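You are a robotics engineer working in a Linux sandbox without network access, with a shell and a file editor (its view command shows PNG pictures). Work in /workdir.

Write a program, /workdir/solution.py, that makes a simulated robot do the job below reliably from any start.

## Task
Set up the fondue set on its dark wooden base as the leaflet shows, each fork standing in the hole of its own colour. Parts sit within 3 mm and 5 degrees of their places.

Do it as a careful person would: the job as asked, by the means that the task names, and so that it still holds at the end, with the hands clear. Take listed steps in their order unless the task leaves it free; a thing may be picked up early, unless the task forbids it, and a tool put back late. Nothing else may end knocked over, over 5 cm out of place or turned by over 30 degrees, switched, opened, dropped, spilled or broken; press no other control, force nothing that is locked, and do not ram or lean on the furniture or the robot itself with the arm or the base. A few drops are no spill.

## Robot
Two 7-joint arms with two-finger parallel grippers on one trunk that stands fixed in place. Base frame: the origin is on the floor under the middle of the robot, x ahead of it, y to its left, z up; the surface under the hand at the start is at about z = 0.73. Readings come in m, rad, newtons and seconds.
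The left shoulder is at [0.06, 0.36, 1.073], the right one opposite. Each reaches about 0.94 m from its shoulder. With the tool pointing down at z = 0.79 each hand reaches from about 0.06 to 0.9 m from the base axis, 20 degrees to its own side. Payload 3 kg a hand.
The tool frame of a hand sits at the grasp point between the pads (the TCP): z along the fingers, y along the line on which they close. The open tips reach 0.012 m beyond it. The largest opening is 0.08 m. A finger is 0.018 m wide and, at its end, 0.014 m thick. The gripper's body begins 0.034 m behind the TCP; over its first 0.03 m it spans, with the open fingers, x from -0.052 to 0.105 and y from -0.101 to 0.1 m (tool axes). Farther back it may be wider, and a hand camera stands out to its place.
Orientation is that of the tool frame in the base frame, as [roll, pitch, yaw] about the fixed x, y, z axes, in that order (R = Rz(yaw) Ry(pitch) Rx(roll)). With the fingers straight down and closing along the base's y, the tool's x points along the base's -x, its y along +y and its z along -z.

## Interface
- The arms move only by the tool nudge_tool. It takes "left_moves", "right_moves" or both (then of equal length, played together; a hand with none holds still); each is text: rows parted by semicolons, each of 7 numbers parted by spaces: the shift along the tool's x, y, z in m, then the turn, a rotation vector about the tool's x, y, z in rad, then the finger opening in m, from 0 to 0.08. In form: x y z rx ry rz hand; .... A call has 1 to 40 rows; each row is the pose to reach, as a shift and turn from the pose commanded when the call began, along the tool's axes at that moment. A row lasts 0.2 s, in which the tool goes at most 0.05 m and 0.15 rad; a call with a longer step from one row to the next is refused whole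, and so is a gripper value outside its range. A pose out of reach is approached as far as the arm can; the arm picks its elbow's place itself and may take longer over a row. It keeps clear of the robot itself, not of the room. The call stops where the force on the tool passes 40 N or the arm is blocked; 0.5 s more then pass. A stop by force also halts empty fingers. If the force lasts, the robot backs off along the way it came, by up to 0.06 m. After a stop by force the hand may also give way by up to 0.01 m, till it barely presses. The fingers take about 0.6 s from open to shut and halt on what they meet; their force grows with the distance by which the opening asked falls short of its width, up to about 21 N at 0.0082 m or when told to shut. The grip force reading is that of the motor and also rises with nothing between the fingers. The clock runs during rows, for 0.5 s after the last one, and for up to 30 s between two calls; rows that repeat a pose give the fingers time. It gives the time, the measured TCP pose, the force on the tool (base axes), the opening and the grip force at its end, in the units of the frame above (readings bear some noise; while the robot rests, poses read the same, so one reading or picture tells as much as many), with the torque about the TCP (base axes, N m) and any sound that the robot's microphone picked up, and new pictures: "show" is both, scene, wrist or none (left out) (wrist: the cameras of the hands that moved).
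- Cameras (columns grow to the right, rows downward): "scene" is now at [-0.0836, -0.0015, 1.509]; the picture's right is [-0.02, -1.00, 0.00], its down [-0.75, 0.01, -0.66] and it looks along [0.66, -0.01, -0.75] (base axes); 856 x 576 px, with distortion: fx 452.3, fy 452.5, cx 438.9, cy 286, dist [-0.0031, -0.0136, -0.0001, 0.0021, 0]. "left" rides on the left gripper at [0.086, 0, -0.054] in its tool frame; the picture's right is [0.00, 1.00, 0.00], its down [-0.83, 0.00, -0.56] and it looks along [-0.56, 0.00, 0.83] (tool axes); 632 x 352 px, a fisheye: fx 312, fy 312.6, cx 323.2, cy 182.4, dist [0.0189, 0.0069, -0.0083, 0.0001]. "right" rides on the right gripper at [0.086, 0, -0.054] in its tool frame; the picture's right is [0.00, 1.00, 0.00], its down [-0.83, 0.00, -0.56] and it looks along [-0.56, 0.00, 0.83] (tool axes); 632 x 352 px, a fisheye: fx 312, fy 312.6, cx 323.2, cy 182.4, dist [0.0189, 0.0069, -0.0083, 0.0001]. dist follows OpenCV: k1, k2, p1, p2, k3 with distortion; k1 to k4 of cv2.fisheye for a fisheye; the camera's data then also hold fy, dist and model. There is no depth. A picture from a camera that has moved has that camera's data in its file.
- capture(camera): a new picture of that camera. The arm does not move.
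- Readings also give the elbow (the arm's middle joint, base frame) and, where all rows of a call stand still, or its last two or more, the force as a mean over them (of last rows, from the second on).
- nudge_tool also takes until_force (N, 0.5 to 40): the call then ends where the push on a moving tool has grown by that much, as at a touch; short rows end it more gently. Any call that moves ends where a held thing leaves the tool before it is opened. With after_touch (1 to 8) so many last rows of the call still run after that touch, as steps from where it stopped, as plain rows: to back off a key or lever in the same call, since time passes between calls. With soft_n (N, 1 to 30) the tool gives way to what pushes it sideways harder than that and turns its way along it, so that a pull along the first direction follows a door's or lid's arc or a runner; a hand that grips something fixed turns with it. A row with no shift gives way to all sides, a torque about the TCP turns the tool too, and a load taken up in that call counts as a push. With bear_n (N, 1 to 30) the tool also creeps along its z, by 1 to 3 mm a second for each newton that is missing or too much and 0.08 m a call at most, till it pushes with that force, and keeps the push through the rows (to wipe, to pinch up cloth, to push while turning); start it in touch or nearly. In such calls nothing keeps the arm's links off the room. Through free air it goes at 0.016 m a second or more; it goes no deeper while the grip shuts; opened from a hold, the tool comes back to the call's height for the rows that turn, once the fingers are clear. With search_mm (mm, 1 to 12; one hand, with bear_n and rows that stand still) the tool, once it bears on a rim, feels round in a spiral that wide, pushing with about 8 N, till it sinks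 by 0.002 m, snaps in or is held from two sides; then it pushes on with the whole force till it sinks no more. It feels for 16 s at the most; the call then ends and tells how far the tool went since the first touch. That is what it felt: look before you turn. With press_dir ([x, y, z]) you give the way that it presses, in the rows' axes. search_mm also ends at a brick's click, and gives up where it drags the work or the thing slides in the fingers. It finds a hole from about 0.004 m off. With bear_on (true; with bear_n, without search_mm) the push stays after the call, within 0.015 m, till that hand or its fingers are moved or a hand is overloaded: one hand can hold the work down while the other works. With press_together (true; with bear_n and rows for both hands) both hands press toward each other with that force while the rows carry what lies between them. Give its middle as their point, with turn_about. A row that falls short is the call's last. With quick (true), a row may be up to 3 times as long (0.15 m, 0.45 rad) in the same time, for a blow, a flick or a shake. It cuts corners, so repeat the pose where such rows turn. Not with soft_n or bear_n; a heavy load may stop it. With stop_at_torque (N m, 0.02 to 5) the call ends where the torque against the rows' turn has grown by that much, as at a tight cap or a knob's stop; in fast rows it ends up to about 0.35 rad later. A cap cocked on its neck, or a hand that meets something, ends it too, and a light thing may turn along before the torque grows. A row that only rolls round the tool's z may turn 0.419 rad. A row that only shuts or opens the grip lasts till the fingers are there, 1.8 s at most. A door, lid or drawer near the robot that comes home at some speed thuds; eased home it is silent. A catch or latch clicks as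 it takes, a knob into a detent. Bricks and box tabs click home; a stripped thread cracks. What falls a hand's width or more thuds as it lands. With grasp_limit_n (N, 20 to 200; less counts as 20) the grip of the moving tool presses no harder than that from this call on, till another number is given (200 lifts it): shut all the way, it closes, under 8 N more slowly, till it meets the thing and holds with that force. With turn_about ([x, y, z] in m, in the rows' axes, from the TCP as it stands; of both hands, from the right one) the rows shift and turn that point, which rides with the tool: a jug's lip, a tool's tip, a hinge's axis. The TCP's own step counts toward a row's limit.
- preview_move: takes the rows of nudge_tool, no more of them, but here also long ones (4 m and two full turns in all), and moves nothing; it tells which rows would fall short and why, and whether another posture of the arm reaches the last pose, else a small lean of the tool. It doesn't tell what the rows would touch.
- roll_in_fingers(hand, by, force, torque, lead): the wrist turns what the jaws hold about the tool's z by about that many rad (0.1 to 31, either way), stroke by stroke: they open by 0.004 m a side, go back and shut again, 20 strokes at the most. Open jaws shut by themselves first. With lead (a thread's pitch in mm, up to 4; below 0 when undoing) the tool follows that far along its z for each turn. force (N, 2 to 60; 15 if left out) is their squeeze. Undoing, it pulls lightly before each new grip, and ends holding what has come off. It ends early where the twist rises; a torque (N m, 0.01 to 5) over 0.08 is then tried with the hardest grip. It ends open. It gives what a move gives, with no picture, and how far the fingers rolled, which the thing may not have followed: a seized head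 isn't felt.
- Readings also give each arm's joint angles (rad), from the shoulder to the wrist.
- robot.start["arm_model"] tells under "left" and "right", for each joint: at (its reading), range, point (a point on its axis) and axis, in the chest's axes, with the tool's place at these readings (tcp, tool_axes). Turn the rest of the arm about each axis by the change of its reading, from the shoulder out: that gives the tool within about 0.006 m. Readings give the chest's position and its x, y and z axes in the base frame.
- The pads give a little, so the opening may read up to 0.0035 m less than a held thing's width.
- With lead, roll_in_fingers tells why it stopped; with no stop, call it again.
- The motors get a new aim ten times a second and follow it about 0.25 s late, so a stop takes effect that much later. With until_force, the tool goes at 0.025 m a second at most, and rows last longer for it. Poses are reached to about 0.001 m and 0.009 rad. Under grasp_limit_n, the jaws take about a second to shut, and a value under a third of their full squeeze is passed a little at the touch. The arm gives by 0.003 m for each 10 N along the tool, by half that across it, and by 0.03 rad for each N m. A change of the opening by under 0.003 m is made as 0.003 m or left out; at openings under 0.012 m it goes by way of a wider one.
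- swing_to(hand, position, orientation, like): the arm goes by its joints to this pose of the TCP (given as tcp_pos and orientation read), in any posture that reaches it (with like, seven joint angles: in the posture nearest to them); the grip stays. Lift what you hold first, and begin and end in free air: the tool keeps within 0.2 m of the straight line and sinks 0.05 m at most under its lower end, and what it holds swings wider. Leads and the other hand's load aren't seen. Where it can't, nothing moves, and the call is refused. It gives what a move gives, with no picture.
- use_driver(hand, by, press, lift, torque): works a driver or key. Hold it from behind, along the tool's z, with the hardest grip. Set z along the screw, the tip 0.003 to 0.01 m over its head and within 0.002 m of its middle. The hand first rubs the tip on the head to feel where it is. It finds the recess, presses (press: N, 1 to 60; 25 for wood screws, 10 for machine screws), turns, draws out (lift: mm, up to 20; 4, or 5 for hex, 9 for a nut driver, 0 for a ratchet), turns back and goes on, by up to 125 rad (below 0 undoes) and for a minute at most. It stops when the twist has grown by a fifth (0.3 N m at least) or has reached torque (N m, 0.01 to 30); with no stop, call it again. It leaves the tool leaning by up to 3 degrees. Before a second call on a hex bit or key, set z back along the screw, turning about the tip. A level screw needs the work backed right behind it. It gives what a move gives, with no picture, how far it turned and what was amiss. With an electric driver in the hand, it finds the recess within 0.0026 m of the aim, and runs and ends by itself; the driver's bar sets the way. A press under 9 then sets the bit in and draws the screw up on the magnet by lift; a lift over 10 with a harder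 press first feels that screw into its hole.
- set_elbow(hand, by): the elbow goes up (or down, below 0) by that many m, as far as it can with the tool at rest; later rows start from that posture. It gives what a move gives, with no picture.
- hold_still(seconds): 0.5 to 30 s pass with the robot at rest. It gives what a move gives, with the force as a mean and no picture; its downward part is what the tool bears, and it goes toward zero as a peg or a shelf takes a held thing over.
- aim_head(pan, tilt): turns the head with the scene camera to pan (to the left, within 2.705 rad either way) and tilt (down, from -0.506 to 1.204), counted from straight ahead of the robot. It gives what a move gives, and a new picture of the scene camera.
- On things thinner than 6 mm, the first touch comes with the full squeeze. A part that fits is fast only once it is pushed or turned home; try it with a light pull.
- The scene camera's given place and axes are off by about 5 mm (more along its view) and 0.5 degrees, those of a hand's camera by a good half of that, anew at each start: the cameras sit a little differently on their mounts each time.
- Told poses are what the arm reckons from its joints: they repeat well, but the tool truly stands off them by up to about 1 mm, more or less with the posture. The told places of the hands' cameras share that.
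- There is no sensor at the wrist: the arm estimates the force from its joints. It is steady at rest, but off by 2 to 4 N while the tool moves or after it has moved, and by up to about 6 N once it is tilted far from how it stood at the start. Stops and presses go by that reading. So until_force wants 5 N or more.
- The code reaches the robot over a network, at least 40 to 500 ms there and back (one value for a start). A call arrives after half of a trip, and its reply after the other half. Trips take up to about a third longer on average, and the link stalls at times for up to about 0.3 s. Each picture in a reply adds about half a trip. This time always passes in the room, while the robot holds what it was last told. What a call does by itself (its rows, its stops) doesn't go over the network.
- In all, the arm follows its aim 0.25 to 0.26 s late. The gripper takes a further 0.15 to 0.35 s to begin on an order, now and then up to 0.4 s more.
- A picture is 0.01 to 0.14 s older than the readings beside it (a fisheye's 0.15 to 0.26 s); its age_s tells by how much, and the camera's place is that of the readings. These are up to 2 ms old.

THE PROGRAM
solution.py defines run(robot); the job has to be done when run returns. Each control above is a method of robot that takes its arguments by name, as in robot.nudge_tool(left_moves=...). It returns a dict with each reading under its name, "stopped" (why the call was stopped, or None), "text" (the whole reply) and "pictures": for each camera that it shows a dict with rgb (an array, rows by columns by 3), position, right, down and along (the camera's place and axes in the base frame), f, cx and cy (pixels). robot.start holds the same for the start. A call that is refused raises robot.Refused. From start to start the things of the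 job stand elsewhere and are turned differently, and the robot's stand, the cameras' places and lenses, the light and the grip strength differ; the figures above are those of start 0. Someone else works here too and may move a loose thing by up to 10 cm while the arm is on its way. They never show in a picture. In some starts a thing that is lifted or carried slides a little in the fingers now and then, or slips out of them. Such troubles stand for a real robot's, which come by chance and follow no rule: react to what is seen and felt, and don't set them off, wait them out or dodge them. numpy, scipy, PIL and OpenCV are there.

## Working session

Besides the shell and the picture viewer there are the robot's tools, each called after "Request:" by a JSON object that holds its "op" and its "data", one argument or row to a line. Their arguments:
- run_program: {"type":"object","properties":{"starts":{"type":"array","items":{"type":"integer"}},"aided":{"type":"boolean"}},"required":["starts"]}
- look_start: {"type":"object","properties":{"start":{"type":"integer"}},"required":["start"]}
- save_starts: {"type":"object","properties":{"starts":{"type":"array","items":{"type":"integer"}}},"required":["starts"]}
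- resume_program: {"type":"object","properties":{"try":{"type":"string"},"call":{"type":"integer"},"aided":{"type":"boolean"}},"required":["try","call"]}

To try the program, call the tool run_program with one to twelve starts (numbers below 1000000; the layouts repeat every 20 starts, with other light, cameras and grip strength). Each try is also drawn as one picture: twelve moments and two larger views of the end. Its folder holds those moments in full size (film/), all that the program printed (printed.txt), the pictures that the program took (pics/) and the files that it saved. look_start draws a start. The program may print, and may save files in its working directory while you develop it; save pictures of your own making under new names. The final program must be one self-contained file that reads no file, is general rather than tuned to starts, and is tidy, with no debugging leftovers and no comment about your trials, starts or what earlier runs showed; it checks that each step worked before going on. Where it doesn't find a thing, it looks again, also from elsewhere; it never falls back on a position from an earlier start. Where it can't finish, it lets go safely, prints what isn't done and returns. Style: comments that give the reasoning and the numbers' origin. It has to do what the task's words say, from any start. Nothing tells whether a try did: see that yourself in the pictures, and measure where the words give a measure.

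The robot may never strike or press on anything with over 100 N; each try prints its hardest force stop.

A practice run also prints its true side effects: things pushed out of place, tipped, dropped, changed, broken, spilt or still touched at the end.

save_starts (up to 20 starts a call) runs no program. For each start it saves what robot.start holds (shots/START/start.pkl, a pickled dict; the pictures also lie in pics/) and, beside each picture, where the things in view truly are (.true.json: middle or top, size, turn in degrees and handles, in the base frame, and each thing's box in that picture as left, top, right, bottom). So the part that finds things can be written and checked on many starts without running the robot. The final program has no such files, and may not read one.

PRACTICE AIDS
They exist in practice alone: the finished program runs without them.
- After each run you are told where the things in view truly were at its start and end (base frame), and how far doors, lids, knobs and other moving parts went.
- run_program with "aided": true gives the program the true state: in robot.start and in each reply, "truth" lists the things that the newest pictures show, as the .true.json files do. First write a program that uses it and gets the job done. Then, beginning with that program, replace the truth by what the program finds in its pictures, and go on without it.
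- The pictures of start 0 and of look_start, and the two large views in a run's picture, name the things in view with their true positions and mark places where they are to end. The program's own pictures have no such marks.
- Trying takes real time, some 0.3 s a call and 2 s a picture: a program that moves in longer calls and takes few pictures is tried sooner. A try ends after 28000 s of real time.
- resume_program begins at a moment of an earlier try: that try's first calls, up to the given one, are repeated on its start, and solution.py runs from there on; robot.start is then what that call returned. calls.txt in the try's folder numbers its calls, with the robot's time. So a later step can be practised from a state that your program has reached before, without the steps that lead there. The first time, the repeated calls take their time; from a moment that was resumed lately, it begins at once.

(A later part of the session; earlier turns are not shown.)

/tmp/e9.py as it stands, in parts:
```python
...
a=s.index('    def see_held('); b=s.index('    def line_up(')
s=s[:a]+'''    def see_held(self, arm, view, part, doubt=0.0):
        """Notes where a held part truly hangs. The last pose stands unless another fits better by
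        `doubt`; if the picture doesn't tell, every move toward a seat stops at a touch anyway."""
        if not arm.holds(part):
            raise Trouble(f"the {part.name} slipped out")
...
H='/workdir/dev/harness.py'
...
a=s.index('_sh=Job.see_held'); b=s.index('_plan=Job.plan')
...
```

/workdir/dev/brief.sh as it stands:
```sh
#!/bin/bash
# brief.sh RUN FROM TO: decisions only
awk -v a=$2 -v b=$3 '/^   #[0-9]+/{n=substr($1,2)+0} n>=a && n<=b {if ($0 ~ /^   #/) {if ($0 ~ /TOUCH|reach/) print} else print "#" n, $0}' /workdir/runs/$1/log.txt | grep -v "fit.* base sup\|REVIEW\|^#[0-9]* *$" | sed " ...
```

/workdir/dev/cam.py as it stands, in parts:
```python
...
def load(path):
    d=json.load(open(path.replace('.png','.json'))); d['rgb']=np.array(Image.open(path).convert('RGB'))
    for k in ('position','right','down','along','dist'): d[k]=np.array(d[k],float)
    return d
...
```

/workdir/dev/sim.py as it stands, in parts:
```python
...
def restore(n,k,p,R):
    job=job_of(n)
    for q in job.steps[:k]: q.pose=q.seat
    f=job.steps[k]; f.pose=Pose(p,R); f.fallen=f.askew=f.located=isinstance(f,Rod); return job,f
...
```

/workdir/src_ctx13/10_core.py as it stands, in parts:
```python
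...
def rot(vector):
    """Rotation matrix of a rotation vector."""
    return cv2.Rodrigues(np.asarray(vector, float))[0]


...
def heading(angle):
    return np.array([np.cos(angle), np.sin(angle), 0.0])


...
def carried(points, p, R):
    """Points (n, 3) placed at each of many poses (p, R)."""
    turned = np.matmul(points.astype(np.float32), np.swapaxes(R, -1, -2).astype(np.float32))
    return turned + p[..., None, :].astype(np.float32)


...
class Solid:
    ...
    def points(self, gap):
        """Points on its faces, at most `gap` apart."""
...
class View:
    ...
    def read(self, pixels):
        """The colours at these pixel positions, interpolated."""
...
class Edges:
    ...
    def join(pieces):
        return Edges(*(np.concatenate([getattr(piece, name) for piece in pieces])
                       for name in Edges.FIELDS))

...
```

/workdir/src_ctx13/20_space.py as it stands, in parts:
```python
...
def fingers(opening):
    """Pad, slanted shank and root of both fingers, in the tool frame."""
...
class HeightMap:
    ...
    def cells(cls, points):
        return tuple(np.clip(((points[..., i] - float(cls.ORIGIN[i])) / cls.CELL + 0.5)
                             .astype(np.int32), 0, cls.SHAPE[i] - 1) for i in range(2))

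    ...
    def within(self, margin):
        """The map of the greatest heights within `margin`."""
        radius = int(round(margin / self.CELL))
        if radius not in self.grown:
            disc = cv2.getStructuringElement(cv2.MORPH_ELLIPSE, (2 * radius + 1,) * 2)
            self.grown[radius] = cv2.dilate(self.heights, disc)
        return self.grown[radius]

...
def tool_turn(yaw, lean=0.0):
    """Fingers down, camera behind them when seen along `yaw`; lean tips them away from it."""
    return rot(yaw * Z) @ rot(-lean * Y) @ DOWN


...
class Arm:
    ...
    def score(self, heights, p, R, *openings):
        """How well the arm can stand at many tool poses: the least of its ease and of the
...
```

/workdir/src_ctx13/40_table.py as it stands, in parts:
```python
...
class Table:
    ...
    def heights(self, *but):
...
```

```bash
cd /workdir; for r in 026_start211 026_start220 026_start225 026_start228 027_start239 027_start241 027_start246 027_start242; do echo "== $r"; dev/brief.sh $r 0 999 140 | grep -a -A6 "left the tool\|slid too" | grep -a "left the tool\|slid too\|FOUND\|LOCATE\|GRASP" | cut -c1-130; dev/brief.sh $r 0 999 140 | grep -a "LOCATE\|HAND" | cut -c1-110; done
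```

```text
== 026_start211
#61 leg: stopped in row 4 (right hand): the held thing left the tool; the commanded pose is now the measured one
#66 fit[55] leg sup 0.76 view 1.00 p [ 531.5 -192.7 742.7] tilt 72.0 yaw 106.7 LOCATE True first 0.75 dihedral 44 |  [-0.2 -1.2 -0
#151 fork: stopped in row 13 (right hand): the held thing left the tool; the commanded pose is now the measured one
#155 fit[122] sup 0.71 view 0.81 p [399.1 -64. 739.5] tilt 87.0 yaw 101.5 LOCATE True first 0.73 dihedral 15 marks 0.82/32 |  [ 0.
#190 fork: stopped in row 14 (left hand): the held thing left the tool; the commanded pose is now the measured one
#193 fit[139] sup 0.84 view 0.93 p [620.4 206.3 746.6] tilt 91.9 yaw -175.4 FOUND marks 0.91/25 |  [-0.5 -1.1 -1.7] tilt 90.0 yaw 
#201 fork: stopped in row 11 (left hand): the held thing left the tool; the commanded pose is now the measured one
#206 fit[146] sup 0.75 view 1.00 p [588.9 224.5 744.1] tilt 89.2 yaw 179.6 LOCATE True first 0.95 dihedral 45 marks 0.50/32 |  [0.
#66 fit[55] leg sup 0.76 view 1.00 p [ 531.5 -192.7 742.7] tilt 72.0 yaw 106.7 LOCATE True first 0.75 dihedral
#66 plan leg right score 0.67 lean 12 HANDOVER grip [ 2. -8. 28.] target [ 63. 158. 300.]
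#68 plan leg right score 0.67 lean 12 HANDOVER grip [ 2. -8. 28.] target [ 63. 158. 300.]
#68 GRASP leg right score 0.67 lean 12 HANDOVER grip [ 2. -8. 28.] target [ 63. 158. 300.]
#71 HAND_OVER 
#155 fit[122] sup 0.71 view 0.81 p [399.1 -64. 739.5] tilt 87.0 yaw 101.5 LOCATE True first 0.73 dihedral 15 m
#155 plan right score 0.33 lean 19 HANDOVER grip [ 3. 10. 40.] target [ 33. 158. 253.]
#159 fit[126] sup 0.87 view 0.96 p [398.5 -61.6 738.5] tilt 84.0 yaw 97.8 LOCATE True first 0.76 dihedral 38 m
#159 plan right score 0.33 lean 11 HANDOVER grip [ 1. 10. 55.] target [ 33. 158. 253.]
#171 fit[131] sup 0.89 view 1.00 p [ 570.9 -303.1 743.4] tilt 89.5 yaw 0.4 LOCATE True first 0.83 dihedral 90 
#171 plan right score 0.88 lean 15 HANDOVER grip [ 5. 9. 55.] target [ 33. 158. 253.]
#172 plan right score 0.47 lean 15 HANDOVER grip [ 0. 10. 55.] target [ 33. 158. 253.]
#172 GRASP right score 0.47 lean 15 HANDOVER grip [ 0. 10. 55.] target [ 33. 158. 253.]
#176 HAND_OVER 
#195 fit[141] sup 0.73 view 1.00 p [619.6 207. 745.2] tilt 89.5 yaw -176.9 LOCATE True first 0.87 dihedral 75 
#206 fit[146] sup 0.75 view 1.00 p [588.9 224.5 744.1] tilt 89.2 yaw 179.6 LOCATE True first 0.95 dihedral 45 
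#221 fit[151] sup 0.87 view 0.93 p [ 572.3 -498.8 743. ] tilt 89.5 yaw 179.0 LOCATE True first 0.99 dihedral 4
#221 plan right score 1.00 lean 15 HANDOVER grip [-0. 10. 55.] target [ 17. 158. 273.]
#222 plan right score 0.63 lean 15 HANDOVER grip [-0. 10. 55.] target [ 17. 158. 273.]
#222 GRASP right score 0.63 lean 15 HANDOVER grip [-0. 10. 55.] target [ 17. 158. 273.]
#226 HAND_OVER 
== 026_start220
#145 fork: stopped in row 4 (left hand): the held thing left the tool; the commanded pose is now the measured one
#160 fork: stopped in row 11 (left hand): the held thing left the tool; the commanded pose is now the measured one
#152 fit[128] sup 0.92 view 1.00 p [585.3 300.6 746.5] tilt 91.2 yaw 53.5 LOCATE True first 0.80 dihedral 39 m
#152 plan left score 0.43 lean 18 HANDOVER grip [ 1. 10. 40.] target [169. 157. 252.]
#153 plan left score 0.32 lean 18 HANDOVER grip [ 6. 8. 25.] target [169. 157. 252.]
#153 plan left score 0.32 lean 18 HANDOVER grip [ 6. 8. 25.] target [169. 157. 252.]
#154 plan left score 0.33 lean 18 HANDOVER grip [ 6. 8. 25.] target [169. 157. 252.]
#154 GRASP left score 0.33 lean 18 HANDOVER grip [ 6. 8. 25.] target [169. 157. 252.]
#167 fit[138] sup 0.84 view 1.00 p [574.9 276.6 745.6] tilt 90.2 yaw 52.1 LOCATE True first 0.73 dihedral 80 m
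#167 plan left score 0.39 lean 17 HANDOVER grip [ 1. 10. 55.] target [168. 158. 252.]
#168 plan left score 0.01 lean 17 HANDOVER grip [ 6. 8. 25.] target [168. 158. 252.]
#168 plan left score 1.00 lean 15 HANDOVER grip [-0. 10. 25.] target [168. 158. 252.]
#190 plan left score 1.00 lean 15 HANDOVER grip [-0. 10. 25.] target [169. 159. 251.]
#191 plan left score 0.76 lean 16 HANDOVER grip [-0. 10. 10.] target [169. 159. 251.]
#191 GRASP left score 0.76 lean 16 HANDOVER grip [-0. 10. 10.] target [169. 159. 251.]
#195 HAND_OVER 
== 026_start225
#60 leg: stopped in row 4 (right hand): the held thing left the tool; the commanded pose is now the measured one
#65 fit[59] leg sup 0.80 view 1.00 p [ 526.8 -182.3 754.8] tilt 84.4 yaw 111.1 LOCATE True first 0.75 dihedral 50 |  [ 1.3 -0.1 0.
#65 fit[59] leg sup 0.80 view 1.00 p [ 526.8 -182.3 754.8] tilt 84.4 yaw 111.1 LOCATE True first 0.75 dihedral
#65 plan leg left score 0.62 lean 6 HANDOVER grip [-0. 6. 28.] target [130. 158. 290.]
#68 plan leg left score 0.67 lean 5 HANDOVER grip [-0. 6. 28.] target [130. 158. 290.]
#68 GRASP leg left score 0.67 lean 5 HANDOVER grip [-0. 6. 28.] target [130. 158. 290.]
#71 HAND_OVER 
== 026_start228
#97 leg: the leg has slid too far in the fingers to be carried
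#175 fork: stopped in row 10 (right hand): the held thing left the tool; the commanded pose is now the measured one
#182 fit[167] sup 0.77 view 1.00 p [588.7 -30.1 743.8] tilt 88.8 yaw 34.4 LOCATE True first 0.66 dihedral 47 marks 0.97/32 |  [0.3
#182 fit[167] sup 0.77 view 1.00 p [588.7 -30.1 743.8] tilt 88.8 yaw 34.4 LOCATE True first 0.66 dihedral 47 m
#182 plan left score 0.33 lean 7 HANDOVER grip [ 5. 7. 55.] target [168. 258. 252.]
#187 plan left score 0.32 lean 7 HANDOVER grip [ 5. 7. 55.] target [168. 258. 252.]
#187 GRASP left score 0.32 lean 7 HANDOVER grip [ 5. 7. 55.] target [168. 258. 252.]
#191 HAND_OVER 
== 027_start239
#23 fork: stopped in row 7 (right hand): the held thing left the tool; the commanded pose is now the measured one
#26 fit[23] sup 0.97 view 0.85 p [517. -8.6 743.5] tilt 79.0 yaw 54.9 FOUND marks 0.97/32 |  [-0.1 -3.9 2. ] tilt 81.0 yaw 28.0
#27 fit[24] sup 0.81 view 0.98 p [514.6 -9.9 744.7] tilt 80.7 yaw 57.5 LOCATE True first 0.78 dihedral 48 mark
#27 plan left score 0.33 lean 6 HANDOVER grip [ 0. 10. 10.] target [168. 157. 251.]
#31 plan left score 0.67 lean 8 HANDOVER grip [-1. 10. 10.] target [168. 157. 251.]
#31 GRASP left score 0.67 lean 8 HANDOVER grip [-1. 10. 10.] target [168. 157. 251.]
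#35 HAND_OVER 
== 027_start241
#121 fork: stopped in row 7 (right hand): the held thing left the tool; the commanded pose is now the measured one
== 027_start246
#133 fork: stopped in row 19 (right hand): the held thing left the tool; the commanded pose is now the measured one
#138 fit[113] sup 0.67 view 1.00 p [ 480.3 -150.1 742.4] tilt 88.4 yaw -2.3 LOCATE True first 0.82 dihedral 50 marks 1.00/32 |  [0
#138 fit[113] sup 0.67 view 1.00 p [ 480.3 -150.1 742.4] tilt 88.4 yaw -2.3 LOCATE True first 0.82 dihedral 50
#138 plan right score 0.33 lean 32 HANDOVER grip [-0. 11. 10.] target [106. 156. 296.]
#139 plan right score 0.33 lean 32 HANDOVER grip [-0. 11. 10.] target [106. 156. 296.]
#139 GRASP right score 0.33 lean 32 HANDOVER grip [-0. 11. 10.] target [106. 156. 296.]
#143 HAND_OVER 
== 027_start242
#52 leg: the leg has slid too far in the fingers to be carried
#55 GRASP leg right score 1.00 lean 15 grip [ 0. -0. 60.] target [ 51. -29. 12.]
#267 fork: the has slid too far in the fingers to be carried
#204 fit[154] sup 0.73 view 1.00 p [631. 139.8 746.3] tilt 89.9 yaw 129.6 LOCATE True first 0.80 dihedral 74 m
#204 plan left score 0.56 lean 17 HANDOVER grip [-1. 10. 55.] target [220. 205. 251.]
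#207 plan left score 0.33 lean 15 HANDOVER grip [ 0. 10. 55.] target [220. 205. 251.]
#207 GRASP left score 0.33 lean 15 HANDOVER grip [ 0. 10. 55.] target [220. 205. 251.]
#211 HAND_OVER 
```

```bash
cd /workdir; dev/brief.sh 027_start242 160 215 150 | grep -av "plan "
```

```text
 #161 t533 R rows 35 {uf6} -> p [578.4 201.6 957.9] F [-1.8 0.1 3.4] w 7.0 TOUCH e6/0 
 #163 t539 R rows 34 {uf6} -> p [564.3 201.5 958.2] F [0.7 0.4 4.5] w 7.0 TOUCH e6/0 
 #165 t543 R rows 32 {uf6} -> p [571.5 203.6 958.1] F [-0.4 -0.3 1.3] w 7.0 TOUCH e5/0 
 #167 t548 R rows 32 {uf6} -> p [570.8 200.9 958. ] F [-1.5 0.1 1.5] w 7.0 TOUCH e6/0 
 #169 t552 R rows 32 {uf6} -> p [570. 204. 957.9] F [ 0.6 -0.4 2.1] w 7.0 TOUCH e6/0 
 #171 t557 R rows 32 {uf6} -> p [571.3 200.6 957.8] F [-0.8 -0.3 1.1] w 7.0 TOUCH e6/0 
 #173 t563 R rows 40 {uf6} -> p [570.7 200.6 957.8] F [0.2 0.1 1.2] w 7.0 TOUCH e6/0 
#175 fit[139] sup 0.81 view 0.73 p [575.9 195.2 740.1] tilt 2.8 yaw 89.8 marks 0.89/32 |  [ 0.1 -3.1 -29.1] tilt 5.0 yaw 89.0
#175 fork: the does not go in
#175 CHECK_BOARD 
#178 CARRY fork
#179 fit[140] sup 0.52 view 0.71 p [572.3 202.1 740. ] tilt 1.3 yaw 89.8 marks 0.87/32 NOSHOW |  [ -1.6 -0.5 -29. ] tilt 5.0 yaw 89.0
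#179 find False 6s
#179 SEEK fork
#180 find True 4s
#180 fit[141] sup 0.91 view 1.00 p [569.9 194.7 770.1] tilt 0.1 yaw 90.0 FOUND marks 1.00/32 |  [-6. -8.3 1.1] tilt 5.0 yaw 89.0
#180 CONFIRM fork
#181 fit[142] sup 0.95 view 1.00 p [569.5 195.2 770. ] tilt 0.2 yaw 90.0 loose marks 1.00/32 |  [-6.4 -8. 1. ] tilt 5.0 yaw 89.0
#183 fit[143] sup 0.85 view 1.00 p [570.4 195.3 770. ] tilt 1.1 yaw 90.0 loose marks 0.84/32 |  [-4. -8.6 1. ] tilt 5.0 yaw 89.0
#183 GRASP right score 1.00 lean 8 grip [ 0. 0. 175.] target [-127. -50. 10.]
#187 fit[144] sup 0.77 view 1.00 p [570.2 195.6 769.9] tilt 1.1 yaw 90.0 loose marks 0.84/32 |  [-4.2 -8.4 0.9] tilt 5.0 yaw 89.0
#187 fork: the fingers closed on 0.0 mm, not on the fork
#187 CHECK_BOARD 
#189 CARRY fork
#191 fit[145] sup 0.47 view 0.83 p [570.7 196.2 770.5] tilt 0.4 yaw 90.0 loose marks 0.36/32 NOSHOW |  [-5.9 -6.7 1.5] tilt 5.0 yaw 89.0
#191 SEEK fork
#192 find True 4s
#192 fit[146] sup 0.93 view 1.00 p [570.7 194.5 770.4] tilt 0.1 yaw 90.0 FOUND marks 0.99/32 |  [-5.2 -8.6 1.4] tilt 5.0 yaw 89.0
#192 CONFIRM fork
#193 fit[147] sup 0.79 view 0.74 p [590.1 214.6 740.2] tilt 0.0 yaw 90.0 loose marks 1.00/32 |  [ 15. -30.3 1.2] tilt 0.0 yaw 90.0
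#194 fit[148] sup 0.33 view 0.72 p [573. 204.9 740.1] tilt 0.1 yaw 90.0 loose marks 0.44/32 NOSHOW |  [ -3.1 1.8 -28.9] tilt 5.0 yaw 89.0
#194 SEEK fork
#195 find True 4s
#195 fit[149] sup 0.88 view 1.00 p [573.5 198.5 770. ] tilt 0.1 yaw 90.0 FOUND marks 1.00/32 |  [-2.3 -4.5 1. ] tilt 5.0 yaw 89.0
#195 CONFIRM fork
#196 fit[150] sup 0.83 view 0.74 p [588.8 213.6 740.1] tilt 0.1 yaw 90.0 loose marks 0.94/32 |  [ 12.9 10.4 -28.9] tilt 5.0 yaw 89.0
#197 GRASP right score 0.88 lean 8 grip [ 0. 0. 175.] target [-127. -50. 10.]
 #198 t670 R rows 18 {uf8} -> p [589.2 214.2 928.8] F [-0.5 -1. 0.5] w 25.9 TOUCH e50/-10 
#200 fit[151] sup 0.21 view 0.73 p [577.4 210. 740.1] tilt 0.0 yaw 90.0 loose marks 0.51/32 NOSHOW |  [ 2.3 -35. 1.1] tilt 0.0 yaw 90.0
#200 find True 4s
#200 fit[152] sup 0.94 view 0.69 p [630.3 138. 745.4] tilt 90.2 yaw 128.3 FOUND marks 0.95/32 |  [ 0.4 -3.8 0. ] tilt 90.0 yaw 130.0
#200 fork: the fingers met something on the way to the fork
#200 CHECK_BOARD 
#202 CARRY fork
#202 CONFIRM fork
#203 fit[153] sup 0.76 view 1.00 p [631.4 138.6 745.4] tilt 89.8 yaw 129.8 loose marks 0.60/32 |  [-0.1 -1.4 0.9] tilt 90.0 yaw 130.0
#204 fit[154] sup 0.73 view 1.00 p [631. 139.8 746.3] tilt 89.9 yaw 129.6 LOCATE True first 0.80 dihedral 74 marks 0.97/32 |  [-0.2 -0.5 1.5] tilt 90.
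#207 fit[155] sup 0.96 view 0.94 p [632.4 140.7 744.1] tilt 90.1 yaw 130.0 loose marks 1.00/32 |  [ 0.8 1. -1.1] tilt 90.0 yaw 130.0
#207 GRASP left score 0.33 lean 15 HANDOVER grip [ 0. 10. 55.] target [220. 205. 251.]
 #208 t717 L rows 26 {uf8} -> p [675. 175.7 753.7] F [-3.2 0.5 -0.4] w 18.2 TOUCH e74/-14 
#210 way_out [0. 0. 3.]
#211 fit[156] sup 0.79 view 0.44 p [631.7 139.9 816. ] tilt 94.2 yaw 129.4 held tcp [ 0.2 10.7 55.1] marks 0.00/0 |  [ 0.4 -0.5 -3.2] tilt 90.0 yaw 13
#211 HAND_OVER 
#212 fit[157] sup 0.67 view 0.44 p [520.5 69. 991.6] tilt 44.7 yaw 7.7 kept tcp [ 0.2 10.7 55.1] marks 0.00/0 |  [ 0.5 -3.3 -1.5] tilt 41.0 yaw 79.0
#214 fit[158] sup 0.91 view 0.87 p [520.7 64.7 987.9] tilt 40.7 yaw 7.6 loose marks 0.97/32 |  [-0.8 -2.6 -0.6] tilt 41.0 yaw 79.0
#215 fit[159] sup 0.75 view 0.84 p [520.3 65.1 987.9] tilt 40.9 yaw 7.6 loose marks 0.94/32 |  [-1. -2.5 -0.8] tilt 41.0 yaw 79.0
#215 GRASP right score 1.00 lean 41 grip [ 0. 0. 175.] target [-127. -50. 10.]
```

```bash
cd /workdir; dev/brief.sh 027_start242 140 160 170 | grep -av "plan "; echo; dev/brief.sh 027_start242 262 330 170 | grep -av "plan "
```

```text
#140 fit[127] sup 0.90 view 1.00 p [571.9 198.8 783.1] tilt 0.4 yaw 89.5 kept tcp [ -0. -0.5 189.2] marks 0.92/52 |  [-0.6 -1.8 0.1] tilt 0.0 yaw 90.0
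#141 fit[129] sup 0.81 view 1.00 p [571.6 198.5 777.6] tilt 0.4 yaw 89.5 kept tcp [ -0. -0.5 189.2] marks 0.92/52 |  [-1. -1. -0.4] tilt 0.0 yaw 90.0
#142 fit[131] sup 0.88 view 1.00 p [571.8 199.2 778.3] tilt 0.4 yaw 89.5 kept tcp [ -0. -0.5 189.2] marks 0.98/52 |  [-0.8 -1.3 0.3] tilt 0.0 yaw 90.0
 #143 t487 R rows 32 {uf6} -> p [571.8 201.4 958.1] F [ 0.2 -0.3 1.9] w 7.0 TOUCH e6/0 
#144 fit[133] sup 0.94 view 1.00 p [571.2 198.1 799.1] tilt 0.6 yaw 89.5 held tcp [ -0.1 -0.2 189.4] marks 0.96/52 |  [-1. -1.9 0.1] tilt 0.0 yaw 90.0
#145 fit[135] sup 0.91 view 1.00 p [571.3 198.6 783.3] tilt 0.6 yaw 89.5 kept tcp [ -0.1 -0.2 189.4] marks 0.96/52 |  [ 0.1 -1.3 0.3] tilt 0.0 yaw 90.0
#146 fit[137] sup 0.89 view 1.00 p [571.1 199.7 778.2] tilt 0.7 yaw 89.5 kept tcp [ -0.1 -0.2 189.4] marks 1.00/52 |  [-0. -1.2 0.2] tilt 0.0 yaw 90.0
 #147 t498 R rows 31 {uf6} -> p [571.2 202.9 958.2] F [-1.2 -1. 1.6] w 7.0 TOUCH e6/0 
 #149 t503 R rows 32 {uf6} -> p [573.4 202. 958.2] F [-1.1 -0.9 1.1] w 7.0 TOUCH e7/0 
 #151 t508 R rows 32 {uf6} -> p [569.4 202.5 958.1] F [-0.1 -0.5 1.5] w 7.0 TOUCH e5/0 
 #153 t512 R rows 33 {uf6} -> p [575.5 201.1 958.2] F [-0.6 -0.1 2.6] w 7.0 TOUCH e6/0 
 #155 t517 R rows 33 {uf6} -> p [568.5 201.8 958.2] F [-0.1 0.1 3.2] w 7.0 TOUCH e6/0 
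 #157 t523 R rows 34 {uf6} -> p [572.8 201.3 958. ] F [-1.5 0.1 0.4] w 7.0 TOUCH e6/0 
 #159 t528 R rows 34 {uf6} -> p [566. 202. 958.] F [ 0. -0.8 3.4] w 7.0 TOUCH e6/0 

#262 fit[204] sup 0.83 view 1.00 p [571.9 240.6 783. ] tilt 0.4 yaw 89.5 kept tcp [ -0.3 -6.8 195.1] marks 0.96/52 |  [-4.4 -1.9 5. ] tilt 1.0 yaw 90.0
#263 fit[206] sup 0.79 view 1.00 p [571.4 241.2 777.5] tilt 0.4 yaw 89.5 kept tcp [ -0.3 -6.8 195.1] marks 0.92/52 |  [-4.8 -1.3 4.5] tilt 1.0 yaw 90.0
 #264 t903 R rows 32 {uf6} -> p [578.6 243.5 938.8] F [-0.2 -0.4 1.7] w 7.0 TOUCH e6/0 
#267 fit[208] sup 0.66 view 0.74 p [573. 242.6 738.2] tilt 1.1 yaw 89.7 marks 0.70/40 |  [-3.7 -1.9 -0.8] tilt 0.0 yaw 90.0
#267 fork: the has slid too far in the fingers to be carried
#267 CHECK_BOARD 
#271 fit[210] sup 0.85 view 0.73 p [ 726.9 -279.8 748.5] tilt 0.2 yaw 89.6 marks 0.94/38 |  [-0. -2.4 -0.5] tilt 0.0 yaw 90.0
#271 fit[212] sup 0.96 view 0.71 p [ 775.8 -280.7 748.1] tilt 0.5 yaw -90.4 marks 0.94/36 |  [-0.9 -4. -0.9] tilt 0.0 yaw -89.0
#271 CARRY fork
#272 fit[213] sup 0.99 view 0.76 p [575.4 242.5 737.5] tilt 0.2 yaw 89.6 marks 1.00/48 |  [ 0.4 -2.1 -1.5] tilt 0.0 yaw 90.0
#272 GRASP right score 0.87 lean 15 grip [ 0. -0. 175.] target [-127. 50. 10.]
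#275 fit[214] sup 0.91 view 1.00 p [571. 242.4 775.1] tilt 0.7 yaw 89.5 held tcp [ -0.1 -2. 202.3] marks 0.98/52 |  [-2. -2.1 1.1] tilt 0.0 yaw 89.0
#275 INSERT fork
#276 fit[215] sup 0.93 view 1.00 p [578.7 242. 801.8] tilt 1.2 yaw 89.5 held tcp [ 0. -3.1 202.8] marks 0.98/52 |  [-1.2 -1.5 0.7] tilt 1.0 yaw 89.0
#277 fit[217] sup 0.84 view 1.00 p [572.3 241.5 781.5] tilt 0.2 yaw 90.0 kept tcp [ 0. -3.1 202.8] marks 0.96/52 |  [-0.9 -1.3 0.5] tilt 0.0 yaw 90.0
#278 fit[219] sup 0.87 view 1.00 p [572.2 240.7 776.5] tilt 0.2 yaw 90.0 kept tcp [ 0. -3.1 202.8] marks 0.96/52 |  [-1. -1. 0.5] tilt 0.0 yaw 90.0
 #279 t953 R rows 32 {uf6} -> p [575.5 242.2 972.3] F [-0.8 0. 2.2] w 6.7 TOUCH e38/-7 
#280 fit[221] sup 0.89 view 1.00 p [571.2 240.1 802.5] tilt 0.7 yaw 90.0 held tcp [ -0.2 -5.9 199.7] marks 1.00/52 |  [-2.8 -1.2 3.5] tilt 0.0 yaw 90.0
#281 fit[223] sup 0.85 view 1.00 p [570.2 240.4 782. ] tilt 0.4 yaw 89.5 kept tcp [ -0.2 -5.9 199.7] marks 1.00/52 |  [-3.1 -1.2 4. ] tilt 1.0 yaw 89.0
#282 fit[225] sup 0.83 view 1.00 p [571.9 240.1 776.2] tilt 0.4 yaw 89.5 kept tcp [ -0.2 -5.9 199.7] marks 1.00/52 |  [-3.5 -1.5 3.2] tilt 1.0 yaw 89.0
 #283 t963 R rows 32 {uf6} -> p [579.4 242.1 972.5] F [-1.5 0.7 2.6] w 6.7 TOUCH e37/-7 
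 #285 t966 R rows 32 {uf6} -> p [581.5 241.4 972.5] F [-1.5 -0.2 2.7] w 6.7 TOUCH e36/-6 
 #287 t970 R rows 32 {uf6} -> p [577.2 240.9 972.4] F [-0.3 0.6 1.7] w 6.7 TOUCH e36/-6 
 #289 t973 R rows 33 {uf6} -> p [583.1 241.2 972.5] F [-1. -0.1 1.8] w 6.7 TOUCH e35/-6 
 #291 t977 R rows 33 {uf6} -> p [575.4 241.8 972.4] F [ 0.3 -0.6 3.9] w 6.7 TOUCH e37/-6 
 #293 t980 R rows 34 {uf6} -> p [585.6 240.9 972.4] F [-1.1 -0.1 2.8] w 6.7 TOUCH e34/-6 
 #295 t984 R rows 34 {uf6} -> p [573.3 240.8 972.3] F [-0.6 0.5 1.5] w 6.7 TOUCH e37/-6 
 #297 t988 R rows 35 {uf6} -> p [588. 240.4 972.4] F [-1.4 0.4 1.8] w 6.7 TOUCH e34/-5 
 #299 t992 R rows 36 {uf6} -> p [571.3 240.6 972.2] F [-1.5 -1.1 2.3] w 6.7 TOUCH e35/-5 
 #301 t996 R rows 32 {uf6} -> p [579.4 242.6 972.2] F [-0.6 -1.2 0.6] w 6.7 TOUCH e34/-5 
 #303 t1000 R rows 32 {uf6} -> p [578.4 239.6 972.1] F [-0.1 0.9 1.5] w 6.7 TOUCH e34/-5 
 #305 t1003 R rows 32 {uf6} -> p [578.6 242.4 972.2] F [0. 0.4 2.1] w 6.7 TOUCH e34/-5 
 #307 t1007 R rows 32 {uf6} -> p [580.9 239.8 972.2] F [-0.3 -0.8 1. ] w 6.7 TOUCH e34/-5 
 #309 t1012 R rows 40 {uf6} -> p [580.7 240. 971.9] F [-0.5 0.2 1.4] w 6.7 TOUCH e33/-5 
#311 fit[227] sup 0.79 view 0.73 p [575.1 234.4 737.8] tilt 0.1 yaw 89.8 marks 1.00/32 |  [ 6.3 -2.5 -31.2] tilt 0.0 yaw 90.0
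#311 fork: the does not go in
#311 CHECK_BOARD 
#314 fit[229] sup 0.93 view 0.73 p [ 727. -280.5 748.2] tilt 0.4 yaw 89.7 marks 0.92/38 |  [ 0.1 -2.9 -0.8] tilt 0.0 yaw 90.0
#314 fit[231] sup 0.95 view 0.71 p [ 775.7 -280.8 748. ] tilt 0.4 yaw -90.4 marks 0.93/36 |  [-1.1 -4.1 -1. ] tilt 0.0 yaw -89.0
#314 CARRY fork
#315 fit[232] sup 0.67 view 0.80 p [569.4 248.9 737.6] tilt 1.7 yaw 89.7 marks 0.70/32 |  [ -0.3 14.7 -31.4] tilt 0.0 yaw 90.0
#317 fit[233] sup 0.96 view 0.82 p [571.4 237.7 761.4] tilt 0.2 yaw 90.0 loose marks 0.97/32 |  [ 2.2 0.9 -7.6] tilt 0.0 yaw 90.0
#317 GRASP right score 0.89 lean 15 grip [ 0. 0. 175.] target [-127. 50. 10.]
#320 fit[234] sup 0.92 view 1.00 p [571.2 237.8 826.2] tilt 0.8 yaw -120.1 held tcp [ -2.8 -0. 174.8] marks 1.00/32 |  [ 1.4 -0.1 -7.8] tilt 0.0 yaw 63.0
#320 INSERT fork
#321 fit[235] sup 0.67 view 1.00 p [ 676.4 -281.8 811.1] tilt 0.1 yaw -90.7 held tcp [ -4.6 0.3 174.8] marks 0.86/32 |  [ 0.2 -0.8 -7.9] tilt 1.0 yaw 92.0
#322 fit[237] sup 0.64 view 1.00 p [ 677.4 -277.9 793. ] tilt 0.1 yaw -90.7 kept tcp [ -4.6 0.3 174.8] marks 0.87/32 |  [ 0.2 -0.9 -8. ] tilt 1.0 yaw 92.0
#323 fit[239] sup 0.57 view 1.00 p [ 677.8 -278.9 787.4] tilt 0.1 yaw -90.7 kept tcp [ -4.6 0.3 174.8] marks 0.88/32 |  [ 0.5 -0.9 -7.6] tilt 1.0 yaw 92.0
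 #324 t1068 R rows 32 {uf6} -> p [ 677.5 -272.3 950.8] F [-1.1 -0.3 0.9] w 2.9 TOUCH e17/0 
#325 fit[241] sup 0.69 view 0.98 p [ 675.9 -279.9 814.2] tilt 1.3 yaw -90.7 held tcp [ -2.7 0.1 166.9] marks 0.88/30 |  [-0.4 -0.8 0.2] tilt 1.0 yaw 92.0
#326 fit[243] sup 0.58 view 0.98 p [ 678.3 -277.9 792.9] tilt 0.4 yaw -90.2 kept tcp [ -2.7 0.1 166.9] marks 0.89/30 |  [-0.3 -0.1 -0.2] tilt 1.0 yaw 92.0
#327 fit[245] sup 0.63 view 0.98 p [ 678.3 -278.1 788.2] tilt 0.4 yaw -90.2 kept tcp [ -2.7 0.1 166.9] marks 0.91/30 |  [-0.3 -0.3 0.2] tilt 1.0 yaw 92.0
#328 fit[247] sup 0.61 view 0.98 p [ 677.6 -278.9 787.7] tilt 0.4 yaw -90.2 kept tcp [ -2.7 0.1 166.9] marks 0.92/30 |  [-0.1 -1.1 -0.3] tilt 1.0 yaw 92.0
 #329 t1080 R rows 32 {uf6} -> p [ 676.4 -275.4 950. ] F [-0.3 0.1 2.1] w 2.9 TOUCH e17/0 
```

```bash
cd /workdir; dev/brief.sh 027_start239 78 118 170 | grep -av "plan "; echo; dev/brief.sh 027_start236 26 42 170
```

```text
#79 fit[64] cup sup 0.66 view 1.00 p [590. 106.8 737.2] tilt 2.7 yaw -0.9 |  [ 3.2 0.7 -1.8] tilt 0.0 yaw 97.0
#79 GRASP cup right score 0.33 lean 3 grip [ 0. -0. 27.] target [-0. 0. 10.]
#82 fit[65] cup sup 0.50 view 0.68 p [589.6 106.8 778. ] tilt 0.5 yaw -1.0 held tcp [-1.3 0.2 26.8] best 0.51 [0. 0. 0.] |  [ 3.6 0.9 -2. ] tilt 0.0 yaw 96.0
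#82 INSERT cup
#83 fit[66] cup sup 0.58 view 0.70 p [ 676.7 -101. 790.3] tilt 0.3 yaw 7.2 held tcp [ 1.1 0.1 25.3] best 0.61 [0. 0. 0.] |  [1.7 1.1 0.3] tilt 0.0 yaw 104.0
#84 fit[68] cup sup 0.63 view 0.70 p [677.7 -99.3 768.1] tilt 0.3 yaw 7.1 kept tcp [ 1.1 0.1 25.3] best 0.64 [0.2 0.1 0.1] |  [1.7 0.8 0.1] tilt 0.0 yaw 104.0
#85 fit[70] cup sup 0.61 view 0.70 p [677.6 -99.6 764.1] tilt 0.3 yaw 7.2 kept tcp [ 1.1 0.1 25.3] best 0.64 [-0.4 0.5 -1.5] |  [1.6 0.5 0.1] tilt 0.0 yaw 104.0
 #86 t371 R rows 16 {uf6} -> p [678.8 -99.4 780. ] F [1.4 0.8 3. ] w 55.4 TOUCH e38/-3 
#87 fit[72] cup sup 0.66 view 0.70 p [677.3 -99.7 784.6] tilt 0.6 yaw 7.2 held tcp [ 1.4 0.2 25.4] best 0.66 [ 0. -0. 0.] |  [ 1.4 1.4 -0.4] tilt 0.0 yaw 104.0
#88 fit[74] cup sup 0.67 view 0.70 p [677.5 -99.8 768.4] tilt 0.6 yaw 7.2 kept tcp [ 1.4 0.2 25.4] best 0.63 [0.4 0.2 0.1] |  [ 1.6 0.4 -0.6] tilt 0.0 yaw 104.0
#89 fit[76] cup sup 0.64 view 0.70 p [677.7 -99.8 763.5] tilt 0.6 yaw 7.2 kept tcp [ 1.4 0.2 25.4] best 0.64 [0.3 0.2 0.1] |  [ 0.8 0.4 -0.5] tilt 0.0 yaw 104.0
 #90 t383 R rows 15 {uf6} -> p [679.2 -99.6 779.7] F [0. 2.3 2.7] w 55.4 TOUCH e38/-2 
 #92 t387 R rows 16 {uf6} -> p [680.4 -98.7 782.5] F [2.5 1.4 1.7] w 55.4 TOUCH e37/-3 
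 #94 t391 R rows 16 {uf6} -> p [677. -99.7 783.9] F [0.8 0.7 1. ] w 55.4 TOUCH e37/-3 
 #96 t395 R rows 17 {uf6} -> p [684.2 -97.3 784.1] F [1.2 1.1 0.2] w 55.4 TOUCH e37/-3 
 #98 t399 R rows 17 {uf6} -> p [ 676.2 -100.7 783.8] F [ 1.3 -0.4 2.6] w 55.4 TOUCH e37/-3 
 #100 t404 R rows 16 {uf6} -> p [679.5 -97.7 783.4] F [ 1.9 -0.4 -0.8] w 55.4 TOUCH e36/-2 
 #102 t408 R rows 16 {uf6} -> p [679.6 -99.8 782.3] F [ 0.1 -0.6 -0.7] w 55.4 TOUCH e37/-3 
 #104 t412 R rows 16 {uf6} -> p [677.8 -98.2 783.4] F [0.1 0.2 0.7] w 55.4 TOUCH e37/-3 
 #106 t416 R rows 16 {uf6} -> p [680.3 -99.8 780.1] F [-0.4 0.1 3.1] w 55.4 TOUCH e36/-2 
#107 INSERT cup
#108 fit[78] cup sup 0.55 view 0.69 p [591. 107.3 772.4] tilt 0.7 yaw -1.3 held tcp [ 0.4 -0. 25.1] best 0.55 [ 0. 0. -0.] |  [ 1.8 1.4 -0.6] tilt 2.0 yaw 95.0
#109 fit[80] cup sup 0.58 view 0.69 p [589.1 106.9 757.8] tilt 2.7 yaw -1.2 kept tcp [ 0.4 -0. 25.1] best 0.60 [0.5 0.3 0.9] |  [ 2.2 0.9 -0.2] tilt 4.0 yaw 95.0
#110 fit[82] cup sup 0.58 view 0.69 p [588.8 106.7 752.5] tilt 2.7 yaw -1.2 kept tcp [ 0.4 -0. 25.1] best 0.61 [0.5 0.3 0.9] |  [1.9 0.6 0.5] tilt 4.0 yaw 95.0
#111 fit[84] cup sup 0.57 view 0.69 p [589.5 106.8 752.8] tilt 2.7 yaw -1.2 kept tcp [ 0.4 -0. 25.1] best 0.60 [0.5 0.2 0.9] |  [ 1.6 0.8 -0.2] tilt 4.0 yaw 95.0
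 #112 t437 R rows 16 {uf6} -> p [589.3 106.6 765.8] F [0.2 1.5 1.3] w 55.1 TOUCH e23/-1 
#115 fit[86] cup sup 0.63 view 1.00 p [588.7 105.6 739.4] tilt 1.8 yaw -1.0 |  [1.5 0.2 0.3] tilt 0.0 yaw 95.0
#115 cup: the cup does not go in
#115 CHECK_BOARD 
#117 CARRY cup
#118 fit[87] cup sup 0.63 view 1.00 p [588.4 105.6 739.2] tilt 1.9 yaw -1.0 |  [1.3 0.1 0.2] tilt 0.0 yaw 95.0
#118 GRASP cup right score 0.33 lean 2 grip [ 0. -0. 27.] target [ 0. 0. 10.]

#28 fit[27] cup sup 0.75 view 1.00 p [775.7 -51.2 747.1] tilt 2.6 yaw -90.0 |  [-0.1 -1.5 -1.9] tilt 0.0 yaw -61.0
#28 => cup off [-0.9 0.7 -1.3] tilt 2.6 yaw 180.0 misfit 0.58
#28 CARRY crown
#28 plan crown right score 1.00 lean 7 grip [ 0. -0. 26.] target [-1. 1. 39.]
#31 fit[28] crown sup 0.94 view 1.00 p [647.7 15. 739.2] tilt 0.1 yaw 15.6 marks 0.97/76 |  [-0.2 -1. 0.2] tilt 0.0 yaw 106.0
#31 plan crown right score 1.00 lean 8 grip [ 0. -0. 26.] target [-1. 1. 39.]
#31 GRASP crown right score 1.00 lean 8 grip [ 0. -0. 26.] target [-1. 1. 39.]
#35 fit[29] crown sup 0.00 view 1.00 p [647.7 15. 739.2] tilt 0.1 yaw 18.4 marks 0.01/74 NOSHOW |  [35.7 52. 0.2] tilt 0.0 yaw 107.0
#35 find crown True 2s
#35 fit[30] crown sup 0.94 view 0.90 p [611.4 -37.9 739.5] tilt 0.7 yaw -13.0 FOUND marks 0.98/81 |  [-0.4 -0.9 0.5] tilt 0.0 yaw 107.0
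#35 crown: the fingers closed on 0.0 mm, not on the crown
#35 CHECK_BOARD 
#39 fit[32] cup sup 0.98 view 1.00 p [774.9 -51. 748.6] tilt 1.4 yaw -89.9 |  [-0.8 -1.7 -0.4] tilt 0.0 yaw -61.0
#39 CARRY crown
#39 plan crown right score 1.00 lean 16 grip [ 0. -0. 26.] target [ 0. 1. 39.]
#40 fit[33] crown sup 0.85 view 1.00 p [610.9 -37.6 740.2] tilt 0.8 yaw -12.8 marks 0.99/90 |  [-1. -0.7 1.2] tilt 0.0 yaw 107.0
#40 plan crown right score 1.00 lean 15 grip [ 0. -0. 26.] target [ 0. 1. 39.]
#40 GRASP crown right score 1.00 lean 15 grip [ 0. -0. 26.] target [ 0. 1. 39.]
```

```bash
cd /workdir; dev/brief.sh 027_start239 118 132 170 | grep -av "plan "; grep -a "base sup" runs/027_start239/log.txt | sed -n '8,24p' | cut -c1-170; grep -a "#8[3-9] \|#9[0-4] " runs/027_start239/log.txt | grep -a "rows" | cut -c1-200
```

```text
#118 fit[87] cup sup 0.63 view 1.00 p [588.4 105.6 739.2] tilt 1.9 yaw -1.0 |  [1.3 0.1 0.2] tilt 0.0 yaw 95.0
#118 GRASP cup right score 0.33 lean 2 grip [ 0. -0. 27.] target [ 0. 0. 10.]
#121 fit[88] cup sup 0.58 view 0.68 p [587.8 106.2 779.5] tilt 1.4 yaw -1.2 held tcp [ 0.3 -0.1 27.2] best 0.58 [-0. -0. 0.] |  [0.6 0.5 0.5] tilt 0.0 yaw 96.0
#121 INSERT cup
#122 fit[89] cup sup 0.60 view 0.68 p [678. -99.2 790.1] tilt 0.1 yaw -0.1 held tcp [ 0.3 -0.2 27.2] best 0.63 [ 0.1 0.1 -0.1] |  [1. 0.8 0.1] tilt 1.0 yaw 97.0
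#123 fit[91] cup sup 0.56 view 0.68 p [677.8 -99.3 768.6] tilt 0.1 yaw -0.1 kept tcp [ 0.3 -0.2 27.2] best 0.56 [-0. -0.1 -0.1] |  [ 0.7 0.7 -0.4] tilt 1.0 yaw 97.0
#124 fit[93] cup sup 0.56 view 0.68 p [677.7 -99.7 763.6] tilt 0.1 yaw -0.1 kept tcp [ 0.3 -0.2 27.2] best 0.59 [-0.2 -0.2 0. ] |  [0.7 0.3 0.6] tilt 1.0 yaw 97.0
 #125 t488 R rows 15 {uf6} -> p [ 677.9 -100.3 776.1] F [-1.4 -0.4 1.2] w 54.1 TOUCH e29/-1 
#128 fit[96] cup sup 0.71 view 1.00 p [679.1 -99.8 748.3] tilt 1.9 yaw -0.3 |  [ 2.5 0.3 -0.7] tilt 0.0 yaw 97.0
#128 => cup off [ 0.3 -0.5 -0.9] tilt 1.8 yaw -90.0 misfit 0.37
#128 STAND fork
#128 CARRY fork
#130 fit[97] sup 0.91 view 0.73 p [ 678. -228. 749.9] tilt 0.6 yaw 89.7 marks 0.92/44 |  [ 0.4 -0.2 0.9] tilt 0.0 yaw 90.0
#130 GRASP right score 1.00 lean 1 grip [ 0. 0. 175.] target [185. 152. 0.]
      fit[41] base sup 0.92 view 0.92 p [ 678.3 -101.1  738.3] d [-1.9 -1.5 -0.7] tilt 0.1 yaw 89.8 
      fit[45] base sup 0.94 view 0.72 p [679.9 -99.9 738.7] d [1.6 1.3 0.4] tilt 0.1 yaw 89.6 
      fit[47] base sup 0.90 view 0.75 p [ 679.7 -100.   738.7] d [-0.2 -0.1  0. ] tilt 0.1 yaw 89.6 
      fit[49] base sup 0.89 view 0.76 p [679.6 -99.7 738.7] d [-0.1  0.3 -0. ] tilt 0.1 yaw 89.6 
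      fit[50] base sup 0.90 view 0.80 p [680.  -99.9 738.5] d [ 0.4 -0.2 -0.2] tilt 0.2 yaw 89.6 
      fit[55] base sup 0.92 view 0.82 p [ 678.3 -100.3  738. ] d [-1.7 -0.4 -0.5] tilt 0.1 yaw 89.7 
      fit[57] base sup 0.92 view 0.79 p [ 678.5 -100.5  738.2] d [ 0.2 -0.3  0.2] tilt 0.1 yaw 89.7 
      fit[59] base sup 0.93 view 0.80 p [ 678.4 -100.4  738.1] d [-0.1  0.1 -0.1] tilt 0.1 yaw 89.7 
      fit[61] base sup 0.91 view 0.81 p [ 678.3 -100.4  738. ] d [-0.1 -0.  -0.1] tilt 0.1 yaw 89.7 
      fit[62] base sup 0.93 view 0.88 p [ 678.5 -100.7  738.1] d [ 0.2 -0.3  0.1] tilt 0.1 yaw 89.7 
      fit[67] base sup 0.83 view 0.69 p [677.8 -99.6 739.3] d [-0.7  1.1  1.3] tilt 0.2 yaw 89.7 
      fit[69] base sup 0.86 view 0.46 p [677.7 -99.7 739.3] d [-0.1 -0.1 -0. ] tilt 0.2 yaw 89.7 
      fit[71] base sup 0.85 view 0.42 p [677.7 -99.6 739.5] d [-0.   0.1  0.2] tilt 0.2 yaw 89.8 
      fit[73] base sup 0.86 view 0.62 p [677.6 -99.6 739.3] d [-0.1  0.  -0.2] tilt 0.2 yaw 89.8 
      fit[75] base sup 0.89 view 0.46 p [677.6 -99.9 739.3] d [-0.  -0.3  0. ] tilt 0.2 yaw 89.8 
      fit[77] base sup 0.86 view 0.41 p [677.5 -99.8 739.4] d [-0.1  0.1  0.1] tilt 0.2 yaw 89.8 
      fit[79] base sup 0.98 view 0.28 p [ 676.8 -100.   739.7] d [-0.7 -0.1  0.3] tilt 0.0 yaw 89.8 
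   #83 t361 R rows 19 {'show': 'wrist'} -> p [ 677.8 -100.9  815.7] F [-0.5  2.8  0. ] w 55.4 e38/-3 
   #84 t365 R rows 10 {'until_force': 8, 'show': 'wrist'} -> p [678.5 -99.4 793.4] F [-0.1  0.6  1.4] w 55.4 e38/-3 
   #85 t367 R rows 4 {'until_force': 8, 'show': 'wrist'} -> p [678.6 -99.4 789.2] F [0.1 1.  2.1] w 55.4 e39/-3 
   #86 t371 R rows 16 {'until_force': 6} -> p [678.8 -99.4 780. ] F [1.4 0.8 3. ] w 55.4 TOUCH e38/-3 
   #87 t373 R rows 8 {'show': 'wrist'} -> p [678.8 -99.8 809.9] F [ 0.5  1.3 -1.4] w 55.4 e38/-3 
   #88 t377 R rows 8 {'until_force': 8, 'show': 'wrist'} -> p [679.  -99.5 793.7] F [-0.3  0.4  1.9] w 55.4 e38/-2 
   #89 t379 R rows 4 {'until_force': 8, 'show': 'wrist'} -> p [679.1 -99.4 788.8] F [0.2 1.1 1.7] w 55.4 e38/-2 
   #90 t383 R rows 15 {'until_force': 6} -> p [679.2 -99.6 779.7] F [0.  2.3 2.7] w 55.4 TOUCH e38/-2 
   #91 t385 R rows 4 {} -> p [680.7 -98.5 789.2] F [-0.1  0.6 -0.8] w 55.4 e38/-3 
   #92 t387 R rows 16 {'until_force': 6} -> p [680.4 -98.7 782.5] F [2.5 1.4 1.7] w 55.4 TOUCH e37/-3 
   #93 t389 R rows 4 {} -> p [678.  -99.8 789.4] F [ 2.4  1.5 -2.3] w 55.4 e37/-3 
   #94 t391 R rows 16 {'until_force': 6} -> p [677.  -99.7 783.9] F [0.8 0.7 1. ] w 55.4 TOUCH e37/-3 
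```

```bash
cd /workdir
cat > dev/t_none3.py <<'EOF'
exec(open('/workdir/dev/sim.py').read())
L=[c for c in pickle.load(open(args[0],'rb')) if c[2]=='none']
Rs=np.array([rot(np.radians(l)*heading(d))@tool_turn(y) for l in (0,15,30,45,60) for d in np.radians(np.arange(0,360,30 if l else 360)) for y in np.radians(np.arange(0,360,30))])
low=-carried(fingers(0).points(.007),np.zeros((len(Rs),3)),Rs)[...,2].min(-1)
for i,(n,k,kind,p,R) in enumerate(L):
    job,f=restore(n,k,p,R); T=job.table; H=T.heights(f); pose=T.base@f.pose; out=[]
    for z in np.linspace(0,f.height,6):
        c=pose(z*Z); P=np.tile(c,(len(Rs),1)); P[:,2]=max(c[2]-.002,H.within(.012)[H.cells(c[None])][0]+.003)+low
        s=np.max([a.score(H,P,Rs,0) for a in job.arms],0); out.append('%3d'%np.sum(s>.3))
    print(i,n,k,'x %.2f..%.2f'%(pose.p[0],pose(f.height*Z)[0]),' '.join(out),flush=True)
EOF
python dev/t_none3.py dev/fall_fork_1.pkl; python dev/t_none3.py dev/fall_leg_2.pkl
```

```text
0 1 8 x 0.44..0.61   5   6   6   5   0   0
1 2 13 x 0.68..0.87   0 213 118   0   0   0
2 16 8 x 0.72..0.91   3   0   0   0   0   0
3 0 13 x 0.62..0.81   0 265 202 123   0   0
4 0 11 x 0.73..0.88  31   8   0   0   0   0
5 13 10 x 0.50..0.56   5   5  13  14   6   0
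6 19 9 x 0.45..0.45  76  66  51  22  10   0
7 9 11 x 0.86..0.87   0   0   0   0   0   0
8 3 10 x 0.47..0.51   8   2   5  16  44  30
9 5 11 x 0.73..0.88  30   6   0   0   0   0
10 5 12 x 0.69..0.83   2   0   0   0   0   0
11 2 11 x 0.77..0.87  39   0   0   0   0   0
12 7 9 x 0.66..0.85  78 202 174   0   0   0
13 5 8 x 0.45..0.49   7   6   6   8  16  19
0 5 4 x 0.53..0.59  90  19  83  77  90 140
1 13 4 x 0.62..0.66  98  83  50  44  43  30
2 15 4 x 0.61..0.64  50  60  63  54  54   5
3 9 4 x 0.51..0.49  11   3   7  23  31  20
4 6 3 x 0.67..0.75  55  62  63  68  63  69
5 11 3 x 0.56..0.63  20  38  21 240 226 236
6 9 4 x 0.66..0.69 107  95  91  86  86  64
7 10 2 x 0.77..0.86  30  16  10   3   2   0
8 8 3 x 0.84..0.91  81  63   1   0   0   0
9 11 4 x 0.53..0.60  92  39  90 105  32 128
10 2 4 x 0.60..0.62  56  60  53  50  66  68
11 3 4 x 0.62..0.67  86  35   9   8  20   8
12 16 4 x 0.73..0.78  58  19  24  29  14   9
13 13 3 x 0.68..0.76  73  60  57  53  45  42
14 1 3 x 0.60..0.68  15  29  46  30  21  59
15 0 2 x 1.06..1.10   0   0   0   0   0   0
16 4 3 x 0.59..0.51 113  81  42  74  94 115
17 16 3 x 0.77..0.85 132 129  20  17  14  11
18 1 4 x 0.66..0.70  97  65  55  27  18  22
19 14 2 x 1.04..1.08   0   0   0   0   0   0
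20 9 4 x 0.66..0.69  96  91  82  77  66  60
```

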